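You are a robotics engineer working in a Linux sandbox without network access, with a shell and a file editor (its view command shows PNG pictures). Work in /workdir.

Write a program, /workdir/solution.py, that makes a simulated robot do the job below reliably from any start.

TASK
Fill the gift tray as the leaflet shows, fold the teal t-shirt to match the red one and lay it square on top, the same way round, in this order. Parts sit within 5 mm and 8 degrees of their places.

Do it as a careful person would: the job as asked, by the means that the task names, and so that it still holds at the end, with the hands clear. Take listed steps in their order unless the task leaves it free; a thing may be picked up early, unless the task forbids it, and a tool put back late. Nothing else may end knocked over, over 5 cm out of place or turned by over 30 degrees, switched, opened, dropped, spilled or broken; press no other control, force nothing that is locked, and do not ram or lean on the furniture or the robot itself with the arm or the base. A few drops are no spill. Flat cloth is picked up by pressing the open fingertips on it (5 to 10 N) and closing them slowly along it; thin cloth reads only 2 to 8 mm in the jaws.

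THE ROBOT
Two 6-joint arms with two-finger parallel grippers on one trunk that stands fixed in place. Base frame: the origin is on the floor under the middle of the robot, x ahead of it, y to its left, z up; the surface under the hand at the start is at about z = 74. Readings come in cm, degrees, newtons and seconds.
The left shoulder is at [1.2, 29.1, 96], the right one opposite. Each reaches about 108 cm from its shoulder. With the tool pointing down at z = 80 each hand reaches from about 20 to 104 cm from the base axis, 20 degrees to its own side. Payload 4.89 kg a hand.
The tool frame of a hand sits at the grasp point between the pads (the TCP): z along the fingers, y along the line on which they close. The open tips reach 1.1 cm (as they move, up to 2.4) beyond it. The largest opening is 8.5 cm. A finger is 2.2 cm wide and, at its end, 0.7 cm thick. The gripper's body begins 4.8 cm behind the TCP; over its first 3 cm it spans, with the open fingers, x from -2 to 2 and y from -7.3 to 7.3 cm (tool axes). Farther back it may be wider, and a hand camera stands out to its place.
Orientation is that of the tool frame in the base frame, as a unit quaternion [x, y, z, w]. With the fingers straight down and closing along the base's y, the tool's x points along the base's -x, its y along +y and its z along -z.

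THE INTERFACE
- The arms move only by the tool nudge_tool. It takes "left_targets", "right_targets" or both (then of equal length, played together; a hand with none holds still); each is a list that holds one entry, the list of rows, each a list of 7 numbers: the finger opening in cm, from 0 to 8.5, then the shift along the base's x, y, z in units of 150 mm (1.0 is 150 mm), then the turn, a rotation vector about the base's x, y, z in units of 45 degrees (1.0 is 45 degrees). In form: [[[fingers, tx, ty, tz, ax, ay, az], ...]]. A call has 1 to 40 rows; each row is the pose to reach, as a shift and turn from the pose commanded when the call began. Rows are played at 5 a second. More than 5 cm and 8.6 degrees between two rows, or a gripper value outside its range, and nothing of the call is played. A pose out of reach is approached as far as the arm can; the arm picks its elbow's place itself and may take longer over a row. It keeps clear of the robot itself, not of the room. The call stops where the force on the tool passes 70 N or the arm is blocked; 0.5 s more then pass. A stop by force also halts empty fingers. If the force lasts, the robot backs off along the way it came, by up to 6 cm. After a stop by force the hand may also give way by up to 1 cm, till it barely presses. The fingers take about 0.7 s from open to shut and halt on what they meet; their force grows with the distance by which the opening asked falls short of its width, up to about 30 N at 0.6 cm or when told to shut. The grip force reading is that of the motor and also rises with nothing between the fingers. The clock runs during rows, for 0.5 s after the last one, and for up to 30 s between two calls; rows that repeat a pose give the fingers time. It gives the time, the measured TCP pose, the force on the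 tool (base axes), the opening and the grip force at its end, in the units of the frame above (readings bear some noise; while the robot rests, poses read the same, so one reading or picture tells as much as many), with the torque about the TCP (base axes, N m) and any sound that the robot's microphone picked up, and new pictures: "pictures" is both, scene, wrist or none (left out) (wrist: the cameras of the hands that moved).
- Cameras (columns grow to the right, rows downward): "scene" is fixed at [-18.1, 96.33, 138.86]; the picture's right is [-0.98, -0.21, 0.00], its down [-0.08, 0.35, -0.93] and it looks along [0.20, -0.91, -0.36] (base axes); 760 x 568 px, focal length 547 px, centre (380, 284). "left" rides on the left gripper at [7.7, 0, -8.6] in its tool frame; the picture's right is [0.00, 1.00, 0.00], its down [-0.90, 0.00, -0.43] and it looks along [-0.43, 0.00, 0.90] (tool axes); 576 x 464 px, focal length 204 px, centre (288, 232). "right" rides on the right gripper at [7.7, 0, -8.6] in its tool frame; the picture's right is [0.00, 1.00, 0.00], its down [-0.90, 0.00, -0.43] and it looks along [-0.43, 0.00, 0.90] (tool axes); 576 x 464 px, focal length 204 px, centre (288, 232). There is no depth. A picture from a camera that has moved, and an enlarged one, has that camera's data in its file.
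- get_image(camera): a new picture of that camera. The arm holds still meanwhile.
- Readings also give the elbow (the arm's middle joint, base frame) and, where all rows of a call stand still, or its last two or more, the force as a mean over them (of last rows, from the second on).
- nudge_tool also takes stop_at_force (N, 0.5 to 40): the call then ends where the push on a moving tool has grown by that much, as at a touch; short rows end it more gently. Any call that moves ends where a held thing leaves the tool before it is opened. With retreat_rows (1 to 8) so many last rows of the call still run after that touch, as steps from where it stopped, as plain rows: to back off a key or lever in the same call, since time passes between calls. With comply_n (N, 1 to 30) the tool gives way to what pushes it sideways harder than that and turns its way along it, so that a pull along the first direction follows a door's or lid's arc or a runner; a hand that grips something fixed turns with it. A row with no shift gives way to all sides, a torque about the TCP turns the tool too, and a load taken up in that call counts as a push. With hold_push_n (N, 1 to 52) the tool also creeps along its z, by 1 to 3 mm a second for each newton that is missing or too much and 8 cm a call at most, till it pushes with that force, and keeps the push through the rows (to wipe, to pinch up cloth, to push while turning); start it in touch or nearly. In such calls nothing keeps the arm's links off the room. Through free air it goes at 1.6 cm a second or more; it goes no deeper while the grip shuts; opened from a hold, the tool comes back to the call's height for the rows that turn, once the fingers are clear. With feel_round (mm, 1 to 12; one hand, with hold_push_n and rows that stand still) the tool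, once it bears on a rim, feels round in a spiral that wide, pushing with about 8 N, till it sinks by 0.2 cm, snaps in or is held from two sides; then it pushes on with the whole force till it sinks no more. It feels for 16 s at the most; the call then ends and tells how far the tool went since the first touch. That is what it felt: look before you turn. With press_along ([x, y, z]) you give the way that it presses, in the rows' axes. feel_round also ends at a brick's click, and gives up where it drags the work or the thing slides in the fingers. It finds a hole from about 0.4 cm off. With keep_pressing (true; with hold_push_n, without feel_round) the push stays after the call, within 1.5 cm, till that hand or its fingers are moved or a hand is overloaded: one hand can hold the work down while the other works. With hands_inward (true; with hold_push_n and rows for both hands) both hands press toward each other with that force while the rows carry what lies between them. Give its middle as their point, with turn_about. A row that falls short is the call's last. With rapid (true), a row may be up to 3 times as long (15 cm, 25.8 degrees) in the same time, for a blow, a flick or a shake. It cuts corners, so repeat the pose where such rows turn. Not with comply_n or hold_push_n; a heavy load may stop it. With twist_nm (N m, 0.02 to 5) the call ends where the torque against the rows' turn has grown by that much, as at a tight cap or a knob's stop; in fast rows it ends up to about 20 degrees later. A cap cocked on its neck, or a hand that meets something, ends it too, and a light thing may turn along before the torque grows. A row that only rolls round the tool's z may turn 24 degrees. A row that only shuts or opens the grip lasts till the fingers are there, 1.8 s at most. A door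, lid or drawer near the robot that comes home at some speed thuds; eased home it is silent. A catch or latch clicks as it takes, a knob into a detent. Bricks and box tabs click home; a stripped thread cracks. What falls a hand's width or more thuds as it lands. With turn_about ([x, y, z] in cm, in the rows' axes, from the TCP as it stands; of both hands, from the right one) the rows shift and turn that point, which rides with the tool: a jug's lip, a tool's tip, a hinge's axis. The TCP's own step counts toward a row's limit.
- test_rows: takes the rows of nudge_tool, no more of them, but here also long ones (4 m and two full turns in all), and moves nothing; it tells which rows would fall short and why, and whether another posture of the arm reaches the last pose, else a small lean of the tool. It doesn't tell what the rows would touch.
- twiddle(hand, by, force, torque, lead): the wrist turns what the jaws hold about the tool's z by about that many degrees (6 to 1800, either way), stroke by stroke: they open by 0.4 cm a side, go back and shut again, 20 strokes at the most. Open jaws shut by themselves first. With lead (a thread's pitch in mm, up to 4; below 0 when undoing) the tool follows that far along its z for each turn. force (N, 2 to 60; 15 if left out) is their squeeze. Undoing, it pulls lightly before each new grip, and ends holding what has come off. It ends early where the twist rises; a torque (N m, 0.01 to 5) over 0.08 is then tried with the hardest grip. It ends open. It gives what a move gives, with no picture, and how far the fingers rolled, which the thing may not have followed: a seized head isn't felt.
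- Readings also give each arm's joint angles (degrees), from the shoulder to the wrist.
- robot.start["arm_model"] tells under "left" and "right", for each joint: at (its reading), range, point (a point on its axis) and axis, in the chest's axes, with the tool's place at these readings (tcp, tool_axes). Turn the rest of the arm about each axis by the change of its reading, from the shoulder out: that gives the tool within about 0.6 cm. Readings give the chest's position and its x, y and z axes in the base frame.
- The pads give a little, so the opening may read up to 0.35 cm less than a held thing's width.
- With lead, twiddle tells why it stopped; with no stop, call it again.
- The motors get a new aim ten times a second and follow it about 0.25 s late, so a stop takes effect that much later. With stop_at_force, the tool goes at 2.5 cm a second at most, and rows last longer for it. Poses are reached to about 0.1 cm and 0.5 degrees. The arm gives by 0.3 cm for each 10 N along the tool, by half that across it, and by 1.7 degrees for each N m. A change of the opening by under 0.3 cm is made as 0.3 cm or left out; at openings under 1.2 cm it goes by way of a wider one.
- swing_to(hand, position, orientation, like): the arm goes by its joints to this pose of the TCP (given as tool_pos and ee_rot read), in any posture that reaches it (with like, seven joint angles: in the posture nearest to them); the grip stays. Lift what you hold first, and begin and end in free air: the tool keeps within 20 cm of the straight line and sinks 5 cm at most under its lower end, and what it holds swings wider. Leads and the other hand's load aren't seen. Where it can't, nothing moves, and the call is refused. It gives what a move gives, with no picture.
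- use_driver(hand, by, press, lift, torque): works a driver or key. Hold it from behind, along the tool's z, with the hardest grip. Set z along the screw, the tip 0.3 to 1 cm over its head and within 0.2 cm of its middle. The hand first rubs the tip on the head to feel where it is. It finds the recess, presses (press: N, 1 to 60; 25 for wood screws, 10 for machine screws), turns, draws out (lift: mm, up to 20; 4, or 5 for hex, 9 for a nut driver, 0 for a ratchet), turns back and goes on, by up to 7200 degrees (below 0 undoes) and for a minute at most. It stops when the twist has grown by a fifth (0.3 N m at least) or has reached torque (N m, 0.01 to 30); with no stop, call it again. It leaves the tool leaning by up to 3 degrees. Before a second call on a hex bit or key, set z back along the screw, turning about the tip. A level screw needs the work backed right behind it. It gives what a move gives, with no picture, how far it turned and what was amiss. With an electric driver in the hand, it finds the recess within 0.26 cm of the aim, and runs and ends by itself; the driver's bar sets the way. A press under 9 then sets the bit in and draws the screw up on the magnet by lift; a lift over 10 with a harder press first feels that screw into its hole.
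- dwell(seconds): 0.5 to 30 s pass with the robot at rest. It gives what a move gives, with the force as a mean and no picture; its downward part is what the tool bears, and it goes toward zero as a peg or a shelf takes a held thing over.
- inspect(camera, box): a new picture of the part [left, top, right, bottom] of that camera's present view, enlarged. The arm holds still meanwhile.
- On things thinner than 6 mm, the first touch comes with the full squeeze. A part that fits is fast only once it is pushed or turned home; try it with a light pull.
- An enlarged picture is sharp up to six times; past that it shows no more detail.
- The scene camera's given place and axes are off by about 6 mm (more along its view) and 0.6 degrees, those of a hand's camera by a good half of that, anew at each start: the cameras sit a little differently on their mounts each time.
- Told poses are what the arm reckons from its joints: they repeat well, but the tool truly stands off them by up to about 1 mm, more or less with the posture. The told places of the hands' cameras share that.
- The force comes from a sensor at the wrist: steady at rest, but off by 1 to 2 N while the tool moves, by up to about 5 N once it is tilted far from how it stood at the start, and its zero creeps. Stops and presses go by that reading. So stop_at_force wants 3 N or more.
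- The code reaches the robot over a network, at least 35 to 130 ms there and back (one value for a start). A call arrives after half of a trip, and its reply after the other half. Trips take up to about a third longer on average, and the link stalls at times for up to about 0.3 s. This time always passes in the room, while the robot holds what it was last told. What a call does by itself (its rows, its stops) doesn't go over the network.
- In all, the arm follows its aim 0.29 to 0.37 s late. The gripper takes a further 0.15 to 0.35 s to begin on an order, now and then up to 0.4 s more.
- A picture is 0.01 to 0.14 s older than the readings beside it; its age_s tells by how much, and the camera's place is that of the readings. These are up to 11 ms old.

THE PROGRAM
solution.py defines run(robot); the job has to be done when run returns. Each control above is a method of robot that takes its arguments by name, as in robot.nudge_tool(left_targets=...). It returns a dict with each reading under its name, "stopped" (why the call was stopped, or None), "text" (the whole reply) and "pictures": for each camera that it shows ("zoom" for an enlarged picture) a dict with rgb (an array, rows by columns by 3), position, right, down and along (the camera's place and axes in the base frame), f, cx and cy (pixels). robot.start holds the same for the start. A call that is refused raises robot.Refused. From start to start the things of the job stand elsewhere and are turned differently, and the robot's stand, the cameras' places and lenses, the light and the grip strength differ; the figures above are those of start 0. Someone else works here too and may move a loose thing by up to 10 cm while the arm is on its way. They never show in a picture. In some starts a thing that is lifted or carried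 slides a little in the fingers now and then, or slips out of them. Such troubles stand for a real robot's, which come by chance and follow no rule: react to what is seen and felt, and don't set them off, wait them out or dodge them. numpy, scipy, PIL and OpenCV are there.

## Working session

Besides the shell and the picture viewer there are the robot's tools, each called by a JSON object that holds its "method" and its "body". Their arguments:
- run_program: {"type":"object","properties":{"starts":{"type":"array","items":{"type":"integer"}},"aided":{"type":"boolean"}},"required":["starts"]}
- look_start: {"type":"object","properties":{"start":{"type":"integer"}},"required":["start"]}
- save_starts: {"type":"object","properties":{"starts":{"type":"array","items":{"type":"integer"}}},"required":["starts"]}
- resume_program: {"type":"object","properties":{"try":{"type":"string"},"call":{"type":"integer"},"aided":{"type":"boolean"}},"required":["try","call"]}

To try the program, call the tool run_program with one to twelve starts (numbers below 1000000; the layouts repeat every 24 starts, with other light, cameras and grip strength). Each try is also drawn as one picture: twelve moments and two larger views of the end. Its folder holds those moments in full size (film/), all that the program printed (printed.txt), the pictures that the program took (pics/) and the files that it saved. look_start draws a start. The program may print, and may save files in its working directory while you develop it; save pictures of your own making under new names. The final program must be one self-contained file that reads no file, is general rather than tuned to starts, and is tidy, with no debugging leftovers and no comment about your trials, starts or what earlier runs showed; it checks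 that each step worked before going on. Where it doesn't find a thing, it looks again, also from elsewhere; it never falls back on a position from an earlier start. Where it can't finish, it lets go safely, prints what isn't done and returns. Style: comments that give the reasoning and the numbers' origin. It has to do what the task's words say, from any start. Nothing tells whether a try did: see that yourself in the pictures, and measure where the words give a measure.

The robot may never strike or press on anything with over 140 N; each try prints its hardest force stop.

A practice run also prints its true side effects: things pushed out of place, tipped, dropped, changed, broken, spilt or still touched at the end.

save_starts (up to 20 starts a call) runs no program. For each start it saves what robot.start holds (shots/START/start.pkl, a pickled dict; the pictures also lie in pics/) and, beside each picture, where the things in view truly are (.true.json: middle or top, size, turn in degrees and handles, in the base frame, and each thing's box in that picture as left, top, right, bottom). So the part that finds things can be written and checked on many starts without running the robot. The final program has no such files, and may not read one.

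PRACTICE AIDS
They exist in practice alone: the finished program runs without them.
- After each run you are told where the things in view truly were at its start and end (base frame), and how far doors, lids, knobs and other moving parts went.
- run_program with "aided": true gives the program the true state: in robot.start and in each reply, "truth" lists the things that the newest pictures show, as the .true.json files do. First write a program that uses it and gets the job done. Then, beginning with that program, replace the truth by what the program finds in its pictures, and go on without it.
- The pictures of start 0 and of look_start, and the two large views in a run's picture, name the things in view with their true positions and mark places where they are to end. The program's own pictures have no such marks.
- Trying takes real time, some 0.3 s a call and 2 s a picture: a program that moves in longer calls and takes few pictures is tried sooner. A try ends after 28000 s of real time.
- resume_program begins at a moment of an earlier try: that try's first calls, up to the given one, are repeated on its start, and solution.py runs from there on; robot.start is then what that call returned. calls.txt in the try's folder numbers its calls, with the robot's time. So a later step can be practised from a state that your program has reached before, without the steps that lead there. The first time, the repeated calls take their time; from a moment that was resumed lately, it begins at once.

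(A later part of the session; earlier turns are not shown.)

```bash
cd /workdir; cat src/c_fill.py; cat dev/p9.py dev/harness.py dev/tools.py build.sh
```

```text
PARK = {hand: pose((66, 36 * side, 106), 0, OPEN) for hand, side in SIDE.items()}
GRIP_HEIGHT = 1.1      # fingertips above a part's foot: in a pocket they then clear the tray's rim
CARRY_FOOT = RIM_TOP + 2.3                     # clears the tallest part in its pocket by 1 cm


def over(hand, xy, z, yaw=0, opening=OPEN):
    """The upright pose that puts the camera above xy, or as near to it as the arm reaches."""
    tcp = xy[:2] + CAMERA_ARM * unit(yaw)
    tcp -= max(radius(hand, tcp) - (UPRIGHT_REACH - 2), 0) * unit(outward(hand, tcp))
    return drawn_in(hand, pose((*tcp, z), yaw, opening))


class Filler:
    """Finds the tray and puts the parts into it."""

    def __init__(self, rig):
        self.rig, self.tray, self.table_edge = rig, None, None
        self.spots, self.cloth = {}, np.zeros((0, 2))

    def travel(self, hand, goal):
        """Go to a pose by way of a height that is above the tray and the heap of cloth."""
        start = self.rig.aim[hand]
        level = max(min(start[2], goal[2]), TABLE + 12)
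        self.rig.move({hand: [changed(start, max(level - start[2], 0)), changed(goal, max(level - goal[2], 0)), goal]},
                      hold=1)

    def insert_view(self, tray, z, yaw=0):
        middle = placed(INSERT_MIDDLE, tray)
        self.travel('right', over('right', middle, z, yaw, self.rig.aim['right'][6]))
        return self.rig.zoom('right', self.rig.look('right'), ring(middle, 15, INSERT_TOP))

    def find_tray(self):
        """Find the tray by the shirt in it, then exactly by its insert."""
        for place in ((80, -48, 108), (82, -62, 112), (80, -28, 116)):
            self.travel('right', pose(place, 0, self.rig.aim['right'][6]))
            if any(self.refit_tray(guess) for guess in guess_tray(self.rig.look('right'))):
                return
        raise GiveUp('the tray was not found')

    def refit_tray(self, guess):
        view, rough = self.insert_view(guess, 98), not self.rig.calibrated('right')
        tray, _, share = fit_insert([view], seek_insert(view, guess), self.rig.mount['right'], calibrate=rough)
        if share > 0.35:                       # the wrong way round, a tenth of the edges fit
            self.tray = tray
        return share > 0.35

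    def calibrate(self):
        """Views from three sides tell the camera's mounting error, which is more than a pocket's play."""
        for _ in range(3):
            self.find_tray()
            views = [self.insert_view(self.tray, z, yaw) for z, yaw in ((100, 0), (92, 90), (88, 0), (92, -90))]
            tray, mount, share = fit_insert(views, self.tray, np.zeros(6), calibrate=True)
            if share > 0.55:
                self.tray, self.rig.mount['right'] = tray, mount
                return
        raise GiveUp('the views of the tray do not agree')

    def tray_stayed(self, view):
        """Whether a view at hand still shows the tray where it was; if not, find it anew."""
        tray, _, share = fit_insert([view], self.tray, self.rig.mount['right'])
        if share > 0.22 and norm(placed(INSERT_MIDDLE, tray) - placed(INSERT_MIDDLE, self.tray)) < 0.35:
            return True
        self.follow_tray()
        return False

    def follow_tray(self):
        if not self.refit_tray(self.tray):
            self.find_tray()

    def slide_tray(self, goal):
        """Draw the tray over the table by its left wall, until it stands at the frame goal."""
        def at(frame, z, opening):
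            return tip_pose((*placed((0, TRAY_HALF[1]), frame), z), frame[2], opening)

        rig, low = self.rig, RIM_TOP - 1.8
        for _ in range(5):
            self.follow_tray()
            if norm(self.tray[:2] - goal[:2]) < 1 and abs(self.tray[2] - goal[2]) < 3:
                return
            self.travel('right', at(self.tray, RIM_TOP + 1.5, 1.8))
            if rig.move({'right': at(self.tray, low, 1.8)}, step=0.5, stop_at_force=5):
                rig.move({'right': at(self.tray, low, 0)}, hold=1)
                # It is turned where its corners clear both the leaflet and the folded shirt.
                turning = [np.array([self.table_edge + 14, -36, frame[2]]) for frame in (self.tray, goal)]
                way = turning * int(abs(self.tray[2] - goal[2]) > 20) + [goal]
                rig.move({'right': [at(frame, low, 0) for ends in zip([self.tray] + way, way)
                                    for frame in np.linspace(*ends, 4)[1:]]}, step=2.5, hold=1)
                self.tray = np.array([*placed((0, -TRAY_HALF[1]), rig.aim['right'][[0, 1, 3]]), rig.aim['right'][3]])
                rig.move({'right': changed(rig.aim['right'], opening=1.8)}, hold=1)
            rig.move({'right': changed(rig.aim['right'], 6)})
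        raise GiveUp('the tray could not be moved')

    def survey(self, wanted):
        """Look over the table, from one place after another, until the wanted part shows."""
        for place in ((82, -22, 108), (80, -50, 104), (78, 2, 112), (88, -32, 100), (70, -30, 96)):
            self.travel('right', pose(place, 0, OPEN))
            view = self.rig.look('right')
            if self.table_edge is None:
                self.table_edge = find_table_edge(view)
            close = self.rig.zoom('right', view, ring(place - np.array([3, 0, 0]), 26, TABLE))
            for seen in (close, view):
                self.spots.update(spot_parts(seen, self.tray, self.table_edge))
            self.cloth = view.ground(np.argwhere(view.mask('teal'))[::9, ::-1], TABLE + 2)
            if wanted in self.spots:
                return self.spots[wanted]
        raise GiveUp(f'the {wanted.name} was not found')

    def measure(self, hand, part, xy):
        """A part's frame, seen from straight above it, or None if it is not there."""
        floor = floor_under(xy, self.tray)
        self.travel(hand, over(hand, xy, floor + 13))
        view = self.rig.zoom(hand, self.rig.look(hand), ring(xy, 4.5, floor + part.height))
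        frame = fit_part(view, part, xy[:2], floor)
        if frame is not None and floor_under(frame, self.tray) != floor:
            frame = fit_part(view, part, frame[:2], floor_under(frame, self.tray))
        return frame

    def room(self, part, frame, yaw):
        """The gap between the open fingers round a part and whatever else stands near, up to 2 cm."""
        things = [ring(xy, 3, 0)[:, :2] for other, xy in self.spots.items() if other is not part] + [self.cloth]
        if floor_under(frame, self.tray) == TABLE:
            # The tray's wall is higher than a part, where the fingers' linkage is 1 cm wider.
            things.append(placed([(x, TRAY_HALF[1] + 1) for x in np.arange(-20, 20.0)], self.tray))
        closing = unit(yaw + 90)
        half = np.ptp(turned(part.outline, frame[2]) @ closing) / 2
        fingers = [frame[:2] + s * (half + 1.2) * closing + t * unit(yaw) for s in (1, -1) for t in (0.8, -0.8)]
        return min(2.0, *(norm(np.vstack(things) - finger).min(initial=9) for finger in fingers))

    def choose_grip(self, hand, part, frame, goal):
        """The hand's yaw for picking and the turn it then makes: most room first, least twist second."""
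        if part.outline is PURSE:              # flat sides only
            yaws = wrap(frame[2] + np.arange(0, 360, 90))
        elif part.outline is COIL:             # no pad on the strap's end
            yaws = wrap(frame[2] + np.r_[-50:51:10, 130:231:10])
        else:
            yaws = np.arange(-90, 91, 10)

        def merit(yaw, turn):
            there = np.array([*goal[:2], frame[2] + turn])
            twist = max(abs(yaw - outward(hand, frame)), abs(yaw + turn - outward(hand, goal)))
            # The wrist turns by 175 degrees either way from about 12 degrees off the outward direction.
            return min(self.room(part, frame, yaw), self.room(part, there, yaw + turn)) - twist / 300 - 9 * (twist > 158)

        turn = wrap(goal[2] - frame[2])
        options = [(yaw, -yaw if part.turn is None else t) for yaw in yaws for t in (turn, turn - 360 * np.sign(turn))]
        return max(options, key=lambda option: merit(*option))

    def carry(self, hand, part, frame, goal_of, floor_there):
        """Pick a part up and set it down at goal_of(); returns None if it was not brought there,
        else whether it went all the way down."""
        rig, floor = self.rig, floor_under(frame, self.tray)
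        yaw, turn = self.choose_grip(hand, part, frame, goal_of())
        closing = unit(yaw + 90)
        across = turned(part.outline, frame[2]) @ closing
        width, offset = np.ptp(across), closing * (across.max() + across.min()) / 2
        rise = GRIP_HEIGHT + tip_length(width)
        grip = pose((*(frame[:2] + offset), floor + rise), yaw, width + 1.6)

        # Someone may have moved the part while the arm came, so look once more from just above.
        self.travel(hand, changed(grip, 3.0))
        if not still_there(rig.look(hand), part, frame, floor, 0.15 if rig.calibrated(hand) else 0.6):
            return None
        if not rig.move({hand: grip}, step=0.5, hold=1, stop_at_force=6):
            return None
        squeeze = width - 0.8                  # 0.6 cm short of the width gives the full grip
        rig.move({hand: changed(grip, opening=squeeze)}, hold=1)

        def held():
            return abs(rig.opening(hand) - width) < 0.6

        def at_goal(foot):
            return pose((*(goal_of()[:2] + turned(offset, turn)), foot + rise), yaw + turn, squeeze)

        foot, there = max(CARRY_FOOT, floor + 3), False
        try:
            if held():
                rig.move({hand: [changed(grip, foot - floor, squeeze), at_goal(foot)]}, step=3.5, hold=1)
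            if held() and floor_there != TABLE and not self.tray_stayed(rig.look(hand)) and held():
                self.travel(hand, at_goal(foot))
            there = held()
        finally:
            if not there and rig.opening(hand) > width - 0.6:      # held askew, or the tray is lost: put it back
                if norm(rig.aim[hand][:3] - grip[:3]) > 1:
                    self.travel(hand, changed(grip, 1.5, squeeze))
                    rig.move({hand: changed(grip, 0, squeeze)}, step=0.5, stop_at_force=4)
                rig.move({hand: changed(rig.aim[hand], opening=OPEN)}, hold=2)
        if not there:
            return None
        rig.move({hand: at_goal(floor_there + 1.6)}, step=1.5, hold=1)
        down = rig.move({hand: at_goal(floor_there + 0.05)}, step=0.25, hold=1, stop_at_force=4)
        rig.move({hand: changed(rig.aim[hand], opening=width + 1.0)}, hold=2)
        return down

    def hand_over(self, part, xy):
        """Have the left hand bring a part that lies beyond the right hand's reach."""
        taken = np.vstack([self.cloth] + [spot for other, spot in self.spots.items() if other is not part])
        free = max(grid((self.table_edge + 11, 0), (4, 10), 2).reshape(-1, 2), key=lambda p: norm(taken - p).min())
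        self.travel('right', PARK['right'])
        frame = self.measure('left', part, xy)
        if frame is not None:
            self.carry('left', part, frame, lambda: np.array([*free, frame[2]]), TABLE)
        self.travel('left', PARK['left'])

    def seated(self, part, frame, down=True):
        """The task allows 5 mm and 8 degrees.  A part that was not felt to go down may ride on the
        pocket's rim, so it passes only well within the pocket's play."""
        if frame is None:
            return False
        play = 0.38 if down else (part.pocket_size - np.ptp(turned(part.outline, part.turn or 0), axis=0)) / 2 - 0.04
        return ((abs(local(frame[:2], self.tray) - part.pocket) < play).all()
                and (part.turn is None or abs(wrap(frame[2] - part.home(self.tray)[2])) < 5))

    def fit(self, part):
        """Bring one part into its pocket, and look that it sits there."""
        frame = None
        for _ in range(8):
            if frame is None:
                xy = self.spots[part] if part in self.spots else self.survey(part)
                del self.spots[part]
                if radius('right', xy) > UPRIGHT_REACH + 1:
                    self.hand_over(part, xy)
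                    continue
                frame = self.measure('right', part, xy)
            if frame is None:
                continue
            down = self.carry('right', part, frame, lambda: part.home(self.tray), POCKET_FLOOR)
            self.follow_tray()
            frame = None if down is None else self.measure('right', part, part.home(self.tray))
            if self.seated(part, frame, down):
                self.spots[part] = frame[:2]
                return
        raise GiveUp(f'the {part.name} is not in its pocket')

    def fill(self):
        self.rig.move({'left': PARK['left']})
        self.calibrate()
        self.survey(PARTS[0])
        for part in PARTS:
            self.fit(part)
        self.check(PARTS[:-1])                 # a later part may have pushed an earlier one

    def check(self, parts):
        """Look that these parts still sit in their pockets, and put back any that does not."""
        self.spots = {part: part.home(self.tray)[:2] for part in PARTS}
        for part in parts:
            if not self.seated(part, self.measure('right', part, part.home(self.tray))):
                del self.spots[part]
                self.fit(part)
OPT = dict(limit=4700)
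_check = Folder.check_pile
def check_pile(self):
    _check(self); print('ACCEPTED', time.time() - T0)
    if time.time() - T0 < 4300: raise Setback('dev forced redo')
Folder.check_pile = check_pile
def run(robot):
    print('OPT', OPT)
    _main(robot); print('END')


# ---------------- development harness (not part of the final program)
import builtins, pickle, time, traceback, sys
np.set_printoptions(precision=2, suppress=True, linewidth=200)
T0 = time.time(); DEV = dict(n=0, truth=None, rig=None, keep=True)
def print(*a):
    with open('log.txt', 'a') as f: builtins.print(*a, file=f)
class Spy:
    def __init__(s, r): s.r = r; s.start = r.start; s.Refused = r.Refused; s.k = 0
    def __getattr__(s, name):
        def call(**kw):
            o = getattr(s.r, name)(**kw); s.k += 1
            who = '<'.join(f.name for f in traceback.extract_stack()[::-1][1:7] if f.name not in ('play', 'move', 'look', 'zoom', 'travel', '<lambda>', '<listcomp>', 'carry', '<genexpr>'))[:40]
            if o.get('truth'): DEV['truth'] = o['truth']
            if name == 'test_rows': print(f'#{s.k} test', o['text'][:110])
            elif o.get('pictures') and name != 'nudge_tool':
                cam = kw['camera']; p = o['pictures'][cam if name == 'get_image' else 'zoom']; DEV['n'] += 1
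                fn = f"{DEV['n']:03d}_{DEV.get('tag') or who.split('<')[0]}_{cam[0]}{'z' if name == 'inspect' else ''}"
                pickle.dump(dict(p, truth=o.get('truth'), mount=DEV['rig'].mount.get(cam), reading={k: v for k, v in DEV['rig'].now.items() if k not in ('pictures', 'text', 'truth')}), open(fn + '.pkl', 'wb'))
                print(f'#{s.k} pic', fn)
            else:
                hs = [h for h in SIDE if h + '_targets' in kw] or SIDE
                print(f"#{s.k} t{o['t']:.1f} r{time.time() - T0:.0f} {who}", *[f"| {h[0]} {np.round(o[h + '_tool_pos'], 1).tolist()} F{o[h + '_ft_force']} o{o[h + '_opening']} g{o[h + '_grip_force']}" for h in hs], (o['stopped'] or '')[:90], *[f'{k}: {str(v)[:100]}' for k, v in o.items() if 'reach' in k or 'sound' in k or 'short' in k])
            return o
        return call
_init = Rig.__init__
def _keep(self, robot): DEV['rig'] = self; _init(self, robot)
Rig.__init__ = _keep
def _traced(name):
    f = globals()[name]
    def g(*a, **k):
        r = f(*a, **k); print('    ', name, *[x.name for x in a if hasattr(x, 'name')], '->', {q.name: v for q, v in r.items()} if name == 'spot_parts' else r); return r
    globals()[name] = g
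for _n in ('fit_part', 'fit_insert', 'spot_parts', 'find_table_edge'): _traced(_n)
_run = run
def run(robot):
    try: _run(Spy(robot))
    except Exception: print(traceback.format_exc()); builtins.print('EXC', traceback.format_exc()[-200:])
    print('real', time.time() - T0)


def peek(folder, view):
    folder.rig.zoom('right', view, ring(placed(PILE_MIDDLE, folder.filler.tray), 16, PILE_TOP))
_scan = Folder.scan
def scan(self, *a):
    c = _scan(self, *a); print('SCAN area', c.area, [(t['own_corners'], t['neck'], t['lies_open'], t['top_z']) for t in DEV['truth'] or [] if t['name'] == 'teal t-shirt'])
    return c
Folder.scan = scan
def _limited(name):
    f = getattr(Folder, name)
    def g(self, *a):
        if time.time() - T0 > OPT.get('limit', 4000) and name != 'side_grips': raise GiveUp('dev time limit')
        if name in VARY: VARY[name](self)
        return f(self, *a)
    setattr(Folder, name, g)
VARY = {}
for _n in ('lay_by_side', 'shake_out', 'side_grips'): _limited(_n)
_fill = Filler.fill
def fill(f): _fill(f); print('FILLED', f.tray.tolist(), f.table_edge, f.rig.mount['right'].tolist())
Filler.fill = fill
_main = run
#!/bin/sh
cd /workdir; cat src/*.py dev/tools.py dev/$1.py dev/harness.py > solution.py; python3 -c "exec(open('solution.py').read())" && echo built
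```

```bash
cd /workdir; ls runs | tail -14; grep -h "in tray\|^step" runs/024_*/log.txt | cut -c1-150; grep -n "put_in_tray" runs/024_start49/log.txt | tail -8 | cut -c1-420; cat dev/side.py
```

```text
023_start46
023_start47
024_start48
024_start49
024_start50
024_start51
024_start52
024_start53
024_start54
024_start55
024_start56
024_start57
024_start58
024_start59
in tray [0.42 0.51] 2.8 off [1.25 1.66] print 56.4375 [-0.32  0.06]
step 0.6902049576986702 collar 0.9320582224761964
in tray [-0.37 -0.64] -2.6 off [0.88 2.17] print 51.6875 [-1.21  1.35]
step 0.5548276895086879 collar 0.1283789800756382
in tray [-0.17 -0.14] -0.6 off [0.39 0.92] print 58.0 [-1.03 -0.22]
step 1.2490020161890403 collar 0.6122241358520634
in tray [0.43 0.84] -0.9 off [0.74 1.53] print 55.6875 [-1.84 -0.1 ]
step 0.5297945173609602 collar 0.7067814723869935
in tray [-0.07  0.27] 2.6 off [0.72 1.16] print 54.75 [-2.36  1.73]
step 1.4665727686645589 collar 1.360297539774453
in tray [0.23 0.45] -0.0 off [0.26 1.38] print 54.6875 [-1.83  2.2 ]
step 2.1765045156316756 collar 1.9297118839058844
in tray [-0.1  -0.13] 0.5 off [0.28 0.83] print 57.75 [-1.97  0.74]
step 0.6252370386340615 collar 0.6131509702858033
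in tray [ 0.3  -0.34] -0.3 off [0.84 0.89] print 54.5 [-1.19  1.03]
step 0.42387195754631257 collar 0.363468620167286
in tray [0.14 0.78] -0.4 off [0.39 1.07] print 56.5 [-1.95  1.19]
step 0.45426031491320273 collar 0.12351395173235999
440:#357 t599.5 r4297 scan<scan<put_in_tray<fold | l [66.1, 35.9, 106.1] F[0.8, 0.4, -0.2] o8.52 g0.1 | r [81.7, -3.1, 108.2] F[1.4, 0.7, 0.8] o8.52 g0.0 
442:#359 t600.9 r4299 scan<scan<put_in_tray<fold | l [66.1, 35.9, 106.1] F[0.2, 0.3, 0.3] o8.52 g0.0 | r [85.6, -10.2, 111.2] F[0.5, 0.8, 0.1] o8.52 g0.0 
447:#362 t604.8 r4315 pinch<take<put_in_tray<fold | l [81.1, 15.4, 76.8] F[-0.6, -0.5, 9.8] o4.65 g2.0 | r [65.1, 12.9, 77.0] F[-0.6, -0.6, 12.8] o4.59 g2.3 
448:#363 t607.3 r4369 pinch<take<put_in_tray<fold | l [81.4, 13.3, 77.1] F[-0.5, 1.2, 12.5] o0.75 g27.9 | r [65.3, 10.8, 77.2] F[0.3, 3.5, 13.8] o0.57 g30.9 
449:#364 t612.5 r4482 put_in_tray<fold<run | l [85.9, -28.7, 80.2] F[0.4, 1.3, 1.4] o0.63 g24.7 | r [71.1, -32.0, 80.6] F[1.6, 1.6, 1.1] o0.51 g30.8 
450:#365 t616.5 r4554 release<put_in_tray<fold<run | l [86.0, -30.3, 81.2] F[0.4, 0.3, -2.8] o3.0 g0.2 | r [71.6, -35.2, 81.5] F[0.6, 0.9, 0.1] o3.0 g0.1  left hand out of reach, approached as far as the arm can: row 5 (row 5: joint 3 at its end (1 is at the shoulder); short by 1.6 cm and 0.0 degrees)
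451:#366 t619.4 r4604 withdraw<put_in_tray<fold<run | r [66.0, -36.0, 106.0] F[1.4, 1.1, -0.1] o8.52 g0.2 
452:#367 t623.9 r4629 withdraw<put_in_tray<fold<run | l [65.9, 36.0, 104.8] F[0.8, 0.1, 0.3] o8.52 g0.1 
exec(open('/workdir/dev/viz.py').read()); exec(open('/workdir/src/c_fill.py').read()); exec(open('/workdir/src/e_fold.py').read())
data=[d for d in pickle.load(open('/workdir/tmp/corn.pkl','rb')) if not d['ok'] and d['m']>52 and d['name'][:3]!='022']
class F: pass
ims=[]
for d in data:
    c=Cloth([load(f) for f in d['files']]); frame,fit=d['fr'],d['fit']; fo=Folder.__new__(Folder); fo.edge=d['edge']; turn=wrap(90-frame[2]); o=''
    for side in (1,-1):
        h={'right':c.upper_arm(frame,side),'left':c.corner_at(frame,fit,HEM,side)}
        o+=' '+''.join('-' if not v else 'y' if fo.choices(k,*v,frame[2]+90,turn) else 'r' for k,v in h.items())
    ims.append(draw(d['files'],d['name'][-6:]+o+' t%.0f'%turn,S=4.6,X=(d['edge']-3,d['edge']+38),Y=(-36,36)))
sheet(ims,5)
```

```bash
cd /workdir; for s in $(seq 36 59); do r=023; [ $s -ge 48 ] && r=024; echo $s $(grep -m1 "^TOP" runs/${r}_start$s/log.txt) $(grep -m1 "plain gap" runs/${r}_start$s/log.txt | cut -c1-16) $(grep -m1 FILLED runs/${r}_start$s/log.txt | awk '{print $5}' | cut -c1-5); done; cat dev/corn5.py
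```

```text
36 TOP right [ 91.6 -23.22] 3.5 0.2 plain gap 50.797 59.79
37 TOP right [ 90.71 -29.14] 5 0.7 plain gap 42.940 59.79
38 TOP right [ 92.17 -23.6 ] 2 0.41 plain gap 53.258 59.79
39 TOP right [ 92.25 -23.53] 3.5 0.2 plain gap 47.711 59.59
40 TOP right [ 90.15 -24.98] 5 0.55 plain gap 46.175 59.59
41 TOP right [ 87.58 -20.5 ] 3.5 0.22 plain gap 41.289 59.79
42 TOP right [ 96.72 -15.56] 3.5 0.16 plain gap 47.643 64.79
43 TOP right [ 85.1 -19.56] 3.5 0.15 plain gap 19.375 59.79
44 TOP right [ 91.43 -25.74] 2 0.59 plain gap 43.963 64.79
45 TOP right [ 90.87 -19.23] 3.5 0.16 plain gap 43.236 59.79
46 TOP right [ 89.39 -23.17] 3.5 0.2 plain gap 46.667 59.79
47 TOP right [ 95.21 -14.89] 3.5 0.21 plain gap 50.019 64.79
48 TOP right [ 91.95 -17.13] 3.5 0.31 plain gap 39.770 59.99
49 TOP right [100.54 -12.13] 3.5 0.21 plain gap 40.892 64.79
50 TOP right [ 97.38 -22.73] 3.5 0.4 plain gap 42.616 64.79
51 TOP right [ 99.24 -18.44] 5 0.21 plain gap 35.839 64.79
52 TOP right [ 94.43 -22.51] 2 0.6 plain gap 35.949 59.79
53 TOP right [102.5 -17.07] 5 0.21 plain gap 40.978 64.99
54 TOP right [ 96.16 -10.56] 5 0.2 plain gap 40.362 64.79
55 TOP right [ 99.18 -24.03] 3.5 0.24 plain gap 45.913 64.79
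56 TOP right [ 98.96 -14.09] 3.5 0.49 plain gap 40.118 64.79
57 TOP right [ 91.59 -22.75] 3.5 0.32 plain gap 42.399 59.79
58 TOP right [ 96.93 -15.44] 3.5 0.48 plain gap 36.693 64.79
59 TOP right [ 94.9 -19.71] 3.5 0.4 plain gap 41.193 59.79
exec(open('/workdir/dev/viz.py').read())
from scipy.optimize import minimize
data=[d for d in pickle.load(open('/workdir/tmp/corn.pkl','rb')) if not d['ok']]
R=[]; names='far like long ang80 shortchord longchord50 farthest angnear'.split()
for d in data:
    rows=[]; rim=d['rim']
    for (p,inw,like),lg in zip(d['corners'],d['long']):
        dist=norm(d['P'][:,:2]-p); y=min(dist[2:4])<3.5
        k=np.argmin(norm(rim-p)); leg=lambda n:rim.take([k-n,k+n],axis=0,mode='wrap')-rim[k]
        ang=lambda n:np.angle((leg(n)[0]@(1,1j))/(leg(n)[1]@(1,1j)),deg=True)%360
        rows.append([y,min(p[0]-rim[:,0].min(),20)/20,like,lg,min(abs(ang(10)-82),40)/20,norm(leg(30)).min()/15,norm(leg(52)).max()>25.3,(p[0]-rim[:,0].max())/10 if p[0]-rim[:,0].max()>-10 else -1,min(abs(ang(4)-90),40)/20])
    R.append(np.array(rows,float))
T=[r for r,d in zip(R,data) if d['m']<=52]; O=[r for r,d in zip(R,data) if d['m']>52]
def score(w,RR): return np.mean([r[np.argmax(r[:,1:]@w),0] for r in RR])
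for use in ([0,1,2],[0,3],[0,3,4],[0,2,3],[0,3,5],[0,3,4,5],[0,3,4,5,6],[0,1,2,3,4,5,6,7]):
    def full(w): o=np.zeros(len(names)); o[use]=w; return o
    f=lambda w:-sum(np.log((np.exp(r[:,1:]@full(w))*r[:,0]).sum()/np.exp(r[:,1:]@full(w)).sum()) for r in T if r[:,0].any())+.1*w@w
    s=minimize(f,np.zeros(len(use))); print({names[u]:round(x,1) for u,x in zip(use,s.x)},'%.1f'%s.fun,round(score(full(s.x),T),2),round(score(full(s.x),O),2))
```

```bash
cd /workdir; cp -r src tmp/src_024; cat dev/drift.py | head -40; cat dev/mock2.py
```

```text
import re
exec(open('/workdir/dev/viz.py').read())
def teal(f):
    T={t['name']:t for t in pickle.load(open(f,'rb'))['truth']}; t=T['teal t-shirt']; return np.array(t['own_corners']+[t['neck']]),np.array(t['corners'])
for a in sys.argv[1:]:
    run,s=a.split(':'); D=f'/workdir/runs/{run}_start{s}/'; fs=[]; L=open(D+'log.txt').read().split('\n'); st=None; mv=[]
    for i,l in enumerate(L):
        if l.startswith('FILLED'): e=float(re.search(r'\] ([\d.]+) \[',l)[1])
        if '_scan_r' in l: fs.append(D+l.split()[-1]+'.pkl')
        if 'fold_in_half' in l and '| l' in l and 'scan' not in l: mv.append(l)
        if l.startswith('box'):
            fr,size=[np.array(x.split(),float) for x in re.findall(r'\[(.*?)\]',l)]
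            if size[0]>35: st=fr,size,teal(fs[-1]); mv=[]
            elif st:
                f0,s0,(P0,C0)=st; P,C=teal(fs[-1]); f=f0.copy(); f[:2]+=unit(f[2])*max(-3.5+s0[0]/2-f[1],0); dx=max(e+.5+s0[1]/2-f[0],0); f[0]+=dx
                p0=local(P0[:,:2],f0); p=local(P[:,:2],f); st=None
                print(a,'turn %.1f->%.1f'%(f0[2],fr[2]),'gap to edge collar %.1f hem %.1f'%tuple(placed([(-s0[0]/2+4,s0[1]/2),(s0[0]/2,s0[1]/2-1)],f0)[:,0]-e),'dx %.1f'%dx,'dN',(p-p0)[4],'dS',(p-p0)[2],'dT',(p-p0)[3],'hem dy',(p-p0)[:2,1],'hem x',p[:2,0]+s0[0]/2,'w %.1f->%.1f'%(s0[1],size[1]),[re.findall(r' o(\S+)',m) for m in mv if ' o0' in m][:1])
"""Dry run of the cloth code: rows are checked, pictures are drawn from scripted outlines."""
import sys, pickle, glob, traceback
src = ''.join(open(f).read() for f in sorted(glob.glob('/workdir/src/*.py')))
exec(src); np.set_printoptions(precision=1, suppress=True, linewidth=200)
FULL = np.vstack([HALF_PATTERN, HALF_PATTERN[:0:-1] * (1, -1)])
def recorded(s, pat='*_end*_*.pkl'):
    V = [View(pickle.load(open(f, 'rb')), np.zeros(6)) for f in sorted(glob.glob(f'/workdir/runs/011_start{s}/' + pat))[::-1]]
    return Cloth(V).rim
class Mock:
    class Refused(Exception): pass
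    def __init__(s):
        s.p = {h: PARK[h][:3].copy() for h in SIDE}; s.R = {h: rotation(PARK[h]) for h in SIDE}; s.o = {h: 8.5 for h in SIDE}; s.t = 0
        s.start = s.read(); s.scene = lambda who: []; s.span = 52
    def read(s, **k):
        o = dict(t=s.t, stopped=None, text='', pictures={})
        for h in SIDE: o.update({h + '_tool_pos': s.p[h].tolist(), h + '_ee_rot': s.R[h].as_quat().tolist(), h + '_ft_force': [0, 0, 0], h + '_opening': max(s.o[h], .3), h + '_grip_force': 0})
        return dict(o, **k)
    def spare(s, h, p, R):
        along = R.apply([0, 0, 1]); lean = unit(bearing(along)) * np.degrees(np.arccos(np.clip(-along[2], -1, 1)))
        yaw = bearing((leaning(lean).inv() * R).apply([-1, 0, 0]))
        return spare_reach(h, pose(p, yaw, 0, lean)), wrap(yaw - outward(h, p))
    def test_rows(s, **k):
        for h in SIDE:
            for r in k.get(h + '_targets', [[]])[0]:
                if s.spare(h, s.p[h] + 15 * np.array(r[1:4]), Rotation.from_rotvec(np.array(r[4:]) * 45, degrees=True) * s.R[h])[0] < 0: return {'would fall short': 1}
        return {}
    def nudge_tool(s, rapid=False, stop_at_force=None, **k):
        hs = [h for h in SIDE if h + '_targets' in k]; n = {len(k[h + '_targets'][0]) for h in hs}; assert len(n) == 1 and max(n) <= 40
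        p0, R0 = dict(s.p), dict(s.R); who = [f.name for f in traceback.extract_stack()][-5:-2]; stop = None; worst = 99; near = 99; low = 999
        for i in range(max(n)):
            for h in hs:
                r = k[h + '_targets'][0][i]; p = p0[h] + 15 * np.array(r[1:4]); R = Rotation.from_rotvec(np.array(r[4:]) * 45, degrees=True) * R0[h]
                m = 3 if rapid else 1
                assert norm(p - s.p[h]) <= 5 * m and np.degrees((R * s.R[h].inv()).magnitude()) <= 8.6 * m, (who, i, norm(p - s.p[h]))
                s.p[h], s.R[h], s.o[h] = p, R, r[0]; sp, tw = s.spare(h, p, R); worst = min(worst, sp)
                if abs(tw) > 160: print('  TWIST', who, h, tw)
                low = min(low, (p + R.apply([7.7, 0, -8.6]))[2] - 74)
            s.t += .2; near = min(near, norm(s.p['left'] - s.p['right']))
            if stop_at_force == 3.5 and norm(s.p['left'] - s.p['right']) > s.span + 1: stop = 'force'; break
        s.t += .6
        if VERB or worst < 0 or low < 4: print('  SHORT' if worst < 0 else '  ', f't{s.t:.0f}', who, f'rows {i + 1} spare {worst:.1f} near {near:.0f} cam {low:.0f}', *[s.p[h] for h in hs])
        return s.read(stopped=stop)
    def get_image(s, camera):
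        R = s.R[camera]; pic = dict(position=s.p[camera] + R.apply([7.7, 0, -8.6]), right=R.apply([0, 1, 0]), down=R.apply([-.9026, 0, -.4305]), along=R.apply([-.4305, 0, .9026]), f=204, cx=288, cy=232, rgb=np.full((464, 576, 3), 170, np.uint8))
        v = View(pic, np.zeros(6))
        for poly in s.scene([f.name for f in traceback.extract_stack()]): cv2.fillPoly(pic['rgb'], [np.rint(v.project(at_height(poly, 74.3)) * 16).astype(np.int32)], (25, 105, 105), shift=4)
        return dict(pictures={camera: pic, 'zoom': pic})
    def inspect(s, camera, box): return s.get_image(camera)
def rect(frame, x0, x1, y): return placed([(x0, -y), (x1, -y), (x1, y), (x0, y)], frame)
def trial(state, edge):
    m = Mock(); rig = Rig(m); f = Filler(rig); f.table_edge = edge; f.tray = np.array([edge + 24.2, -63, 0]); f.follow_tray = lambda: None
    fo = Folder(rig, f); S = dict(state='heap', n=0)
    def wrapf(name, before=None, after=None):
        g = getattr(fo, name)
        def w(*a):
            if VERB: print(name)
            before and before(*a); r = g(*a); after and after(*a); return r
        setattr(fo, name, w)
    def side(*a): m.span = 35.5; S['state'] = 'near'
    wrapf('lay_by_side', side); wrapf('shake_out', lambda *a: setattr(m, 'span', 52), lambda *a: S.update(state='diag'))
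    def scene(who):
        if 'lowest_corner' in who:
            sd = 1 if m.o['left'] == 0 else -1; d = 22 * SHORT * (m.p['left' if sd > 0 else 'right'][2] > 90)
            return [np.array([(edge + 17, (d - 5) * sd), (edge + 22, (2 + d) * sd), (edge + 22, 30 * sd), (edge + 12, 30 * sd), (edge + 13, d * sd)])]
        if S['state'] == 'heap': return [recorded(state, '*heap_*.pkl')]
        if S['state'] == 'diag': return [Cloth([View(pickle.load(open(f'/workdir/runs/018_start12/{k}_scan_r.pkl','rb')),np.zeros(6)) for k in ('078','079')]).rim + (edge - 59.8, 0)]
        fr = np.array([edge + 10.2, 3 - 21.6, 92])
        if 'check_pile' in who or 'clear_tray' in who: return [rect(f.tray, -5.5, 16.5, 9.3)]
        if 'put_in_tray' in who: return [rect(fr + (0, 15, 0), 0, 22.3, 9.4)]
        if 'fold_in_half' in who: return [placed(np.c_[FULL[:, 0], np.clip(FULL[:, 1], -9.9 + FULL[:, 0] * .03, 9.9 - FULL[:, 0] * .03)], fr)]
        return [placed(np.c_[FULL[:, 0], np.minimum(FULL[:, 1], 9.9 - FULL[:, 0] * .03)], fr)]
    m.scene = scene
    try: fo.fold()
    except (GiveUp, Setback) as e: print('ENDED', e)
    print('== state', state, edge, 't', round(m.t))
OPT = {}; peek = lambda *a: None; VERB = '-v' in sys.argv; SHORT = '-s' in sys.argv; ROUNDS = 9
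for a in sys.argv[1:]:
    if '=' in a: OPT[a.split('=')[0]] = eval(a.split('=')[1])
for st in [int(a) for a in sys.argv[1:] if a.isdigit()]:
    for edge in (64.5, 59.7)[:1 if VERB else 2]: trial(st, edge)
```

```bash
cd /workdir; python3 dev/drift.py $(for s in $(seq 48 59); do echo 024:$s; done) $(for s in $(seq 36 47); do echo 023:$s; done) 2>&1 | cut -c1-230
```

```text
024:48 turn 91.3->93.5 gap to edge collar 1.6 hem 1.7 dx 0.0 dN [-1.  -1.5] dS [-0.8 -1. ] dT [-0.8 -1.4] hem dy [-0.8 -0.7] hem x [2.9 2.3] w 19.7->19.6 [['0.39', '0.36']]
024:48 turn 90.8->89.8 gap to edge collar 1.0 hem 1.4 dx 0.0 dN [-0.5  1.2] dS [-0.6  0.9] dT [0.  0.7] hem dy [ 0.  -0.5] hem x [2.1 2.6] w 19.4->20.0 [['0.36', '0.31']]
024:49 turn 89.0->98.8 gap to edge collar 0.9 hem 2.6 dx 0.0 dN [-3.3 -0.9] dS [-3.7  1.8] dT [-4.4  0.3] hem dy [-0.3 -1.7] hem x [-1.3  0.5] w 19.8->20.2 [['0.33', '0.33']]
024:50 turn 92.7->91.6 gap to edge collar 1.3 hem 0.5 dx 0.7 dN [-1.2 -1.1] dS [-2.3 -1.3] dT [-1.  -1.1] hem dy [ 1.6 -0.2] hem x [2.1 1.2] w 18.8->18.9 [['0.4', '0.4']]
024:51 turn 90.2->91.3 gap to edge collar 1.5 hem 2.3 dx 0.0 dN [-0.7  2.9] dS [-0.5  1.7] dT [-0.3  2.2] hem dy [-0.  -0.6] hem x [1.4 1.5] w 19.5->20.9 [['0.32', '0.36']]
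024:52 turn 92.0->91.8 gap to edge collar 1.5 hem 1.2 dx 0.1 dN [-0.4  1.4] dS [-0.5  0.9] dT [-0.1  1.1] hem dy [-0.9 -0.3] hem x [1.7 1.4] w 20.0->21.3 [['0.36', '0.32']]
024:53 turn 89.0->86.1 gap to edge collar 1.7 hem 3.4 dx 0.0 dN [0.  0.1] dS [-0.1  0.1] dT [ 0.4 -0.1] hem dy [ 0.2 -0.6] hem x [2.6 2.5] w 19.5->19.6 [['0.35', '0.28']]
024:53 turn 89.8->89.7 gap to edge collar 1.2 hem 2.3 dx 0.0 dN [0.2 2.1] dS [-0.1  0.7] dT [0.5 1.4] hem dy [-0.1 -1.1] hem x [1.7 1.9] w 18.6->20.4 [['0.38', '0.28']]
024:55 turn 90.7->93.5 gap to edge collar 0.7 hem 1.2 dx 0.2 dN [-1.5  0.8] dS [-1.3  0.8] dT [-1.2  0.5] hem dy [-0.8 -0.5] hem x [1.3 2.1] w 19.9->20.0 [['0.43', '0.32']]
024:56 turn 92.1->98.8 gap to edge collar 2.2 hem 1.7 dx 0.0 dN [-1.9 -1.8] dS [-2.1 -0.4] dT [-2.5 -1.3] hem dy [-0.5 -1.5] hem x [2.  1.3] w 19.0->19.3 [['0.32', '0.29']]
024:57 turn 92.1->93.3 gap to edge collar 1.5 hem 1.0 dx 0.2 dN [-0.9 -0.1] dS [-1.1 -0.5] dT [-0.7 -0.3] hem dy [ 0.1 -0.8] hem x [2.7 4.1] w 19.6->19.4 [['0.32', '0.28']]
024:59 turn 90.1->89.7 gap to edge collar 0.9 hem 1.9 dx 0.0 dN [-0.4  1.3] dS [-0.2  0.5] dT [0.3 0.8] hem dy [ 0.6 -0.7] hem x [1.6 2.8] w 18.3->19.2 [['0.32', '0.4']]
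023:36 turn 91.2->93.0 gap to edge collar 1.9 hem 2.0 dx 0.0 dN [-1.2 -0.3] dS [-1.2  0.1] dT [-1.  -0.3] hem dy [0.7 0.1] hem x [1.8 2.2] w 17.5->17.5 [['0.32', '0.23']]
023:37 turn 89.8->88.7 gap to edge collar 1.1 hem 2.2 dx 0.0 dN [-0.5  1.3] dS [-0.6  1.1] dT [-0.1  0.9] hem dy [ 0.5 -0.7] hem x [1.8 2. ] w 19.8->20.1 [['0.33', '0.41']]
023:38 turn 92.1->95.3 gap to edge collar 2.8 hem 2.3 dx 0.0 dN [-0.6 -1.6] dS [-1.6 -1.2] dT [-0.8 -1.3] hem dy [ 0.2 -0.4] hem x [1.9 0.8] w 18.4->19.1 [['0.33', '0.33']]
023:39 turn 89.9->89.4 gap to edge collar 1.1 hem 2.2 dx 0.0 dN [-0.4  0.1] dS [-0.7 -0.3] dT [-0.3 -0.4] hem dy [0.7 0.3] hem x [1.6 1.8] w 17.0->17.4 [['0.37', '0.24']]
023:40 turn 91.6->92.9 gap to edge collar 1.8 hem 1.7 dx 0.0 dN [-0.5 -0.6] dS [-1.5 -0.3] dT [-0.6 -0.7] hem dy [-0.2 -0.1] hem x [1.6 1.2] w 16.9->17.4 [['0.39', '0.32']]
023:41 turn 90.6->91.8 gap to edge collar 1.6 hem 2.2 dx 0.0 dN [-0.7  0.6] dS [-1.8  1.1] dT [-0.9  0.5] hem dy [-0.4 -0.4] hem x [1.8 1.4] w 16.9->17.3 [['0.29', '0.29']]
023:42 turn 90.9->91.0 gap to edge collar 1.7 hem 2.1 dx 0.0 dN [-0.7  1.6] dS [-0.7  1.3] dT [-0.5  1.3] hem dy [0.3 0.3] hem x [1.4 1.5] w 17.4->18.2 [['0.32', '0.28']]
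023:43 turn 91.5->91.1 gap to edge collar 1.7 hem 1.7 dx 0.0 dN [-0.8  0.2] dS [-1.   0.2] dT [-0.8  0.2] hem dy [0.1 0.1] hem x [1.5 1.9] w 17.7->18.0 [['0.33', '0.33']]
023:44 turn 92.5->94.5 gap to edge collar 1.7 hem 1.0 dx 0.1 dN [-1.1 -0.7] dS [-0.5  1.6] dT [-1.  -0.8] hem dy [ 2.1 -0.5] hem x [2.  2.6] w 17.9->18.2 [['0.33', '0.35']]
023:46 turn 89.7->92.0 gap to edge collar 1.3 hem 2.5 dx 0.0 dN [-0.5 -1.1] dS [-0.8 -0.6] dT [-0.7 -0.8] hem dy [-0.9  0.3] hem x [1.3 0.8] w 17.9->18.7 [['0.43', '0.32']]
023:47 turn 89.6->89.4 gap to edge collar 0.8 hem 2.0 dx 0.0 dN [-1.   0.4] dS [-1.   0.1] dT [-0.7 -0.1] hem dy [-0.2 -0.4] hem x [0.6 2.7] w 17.4->17.6 [['0.53', '0.44']]
```

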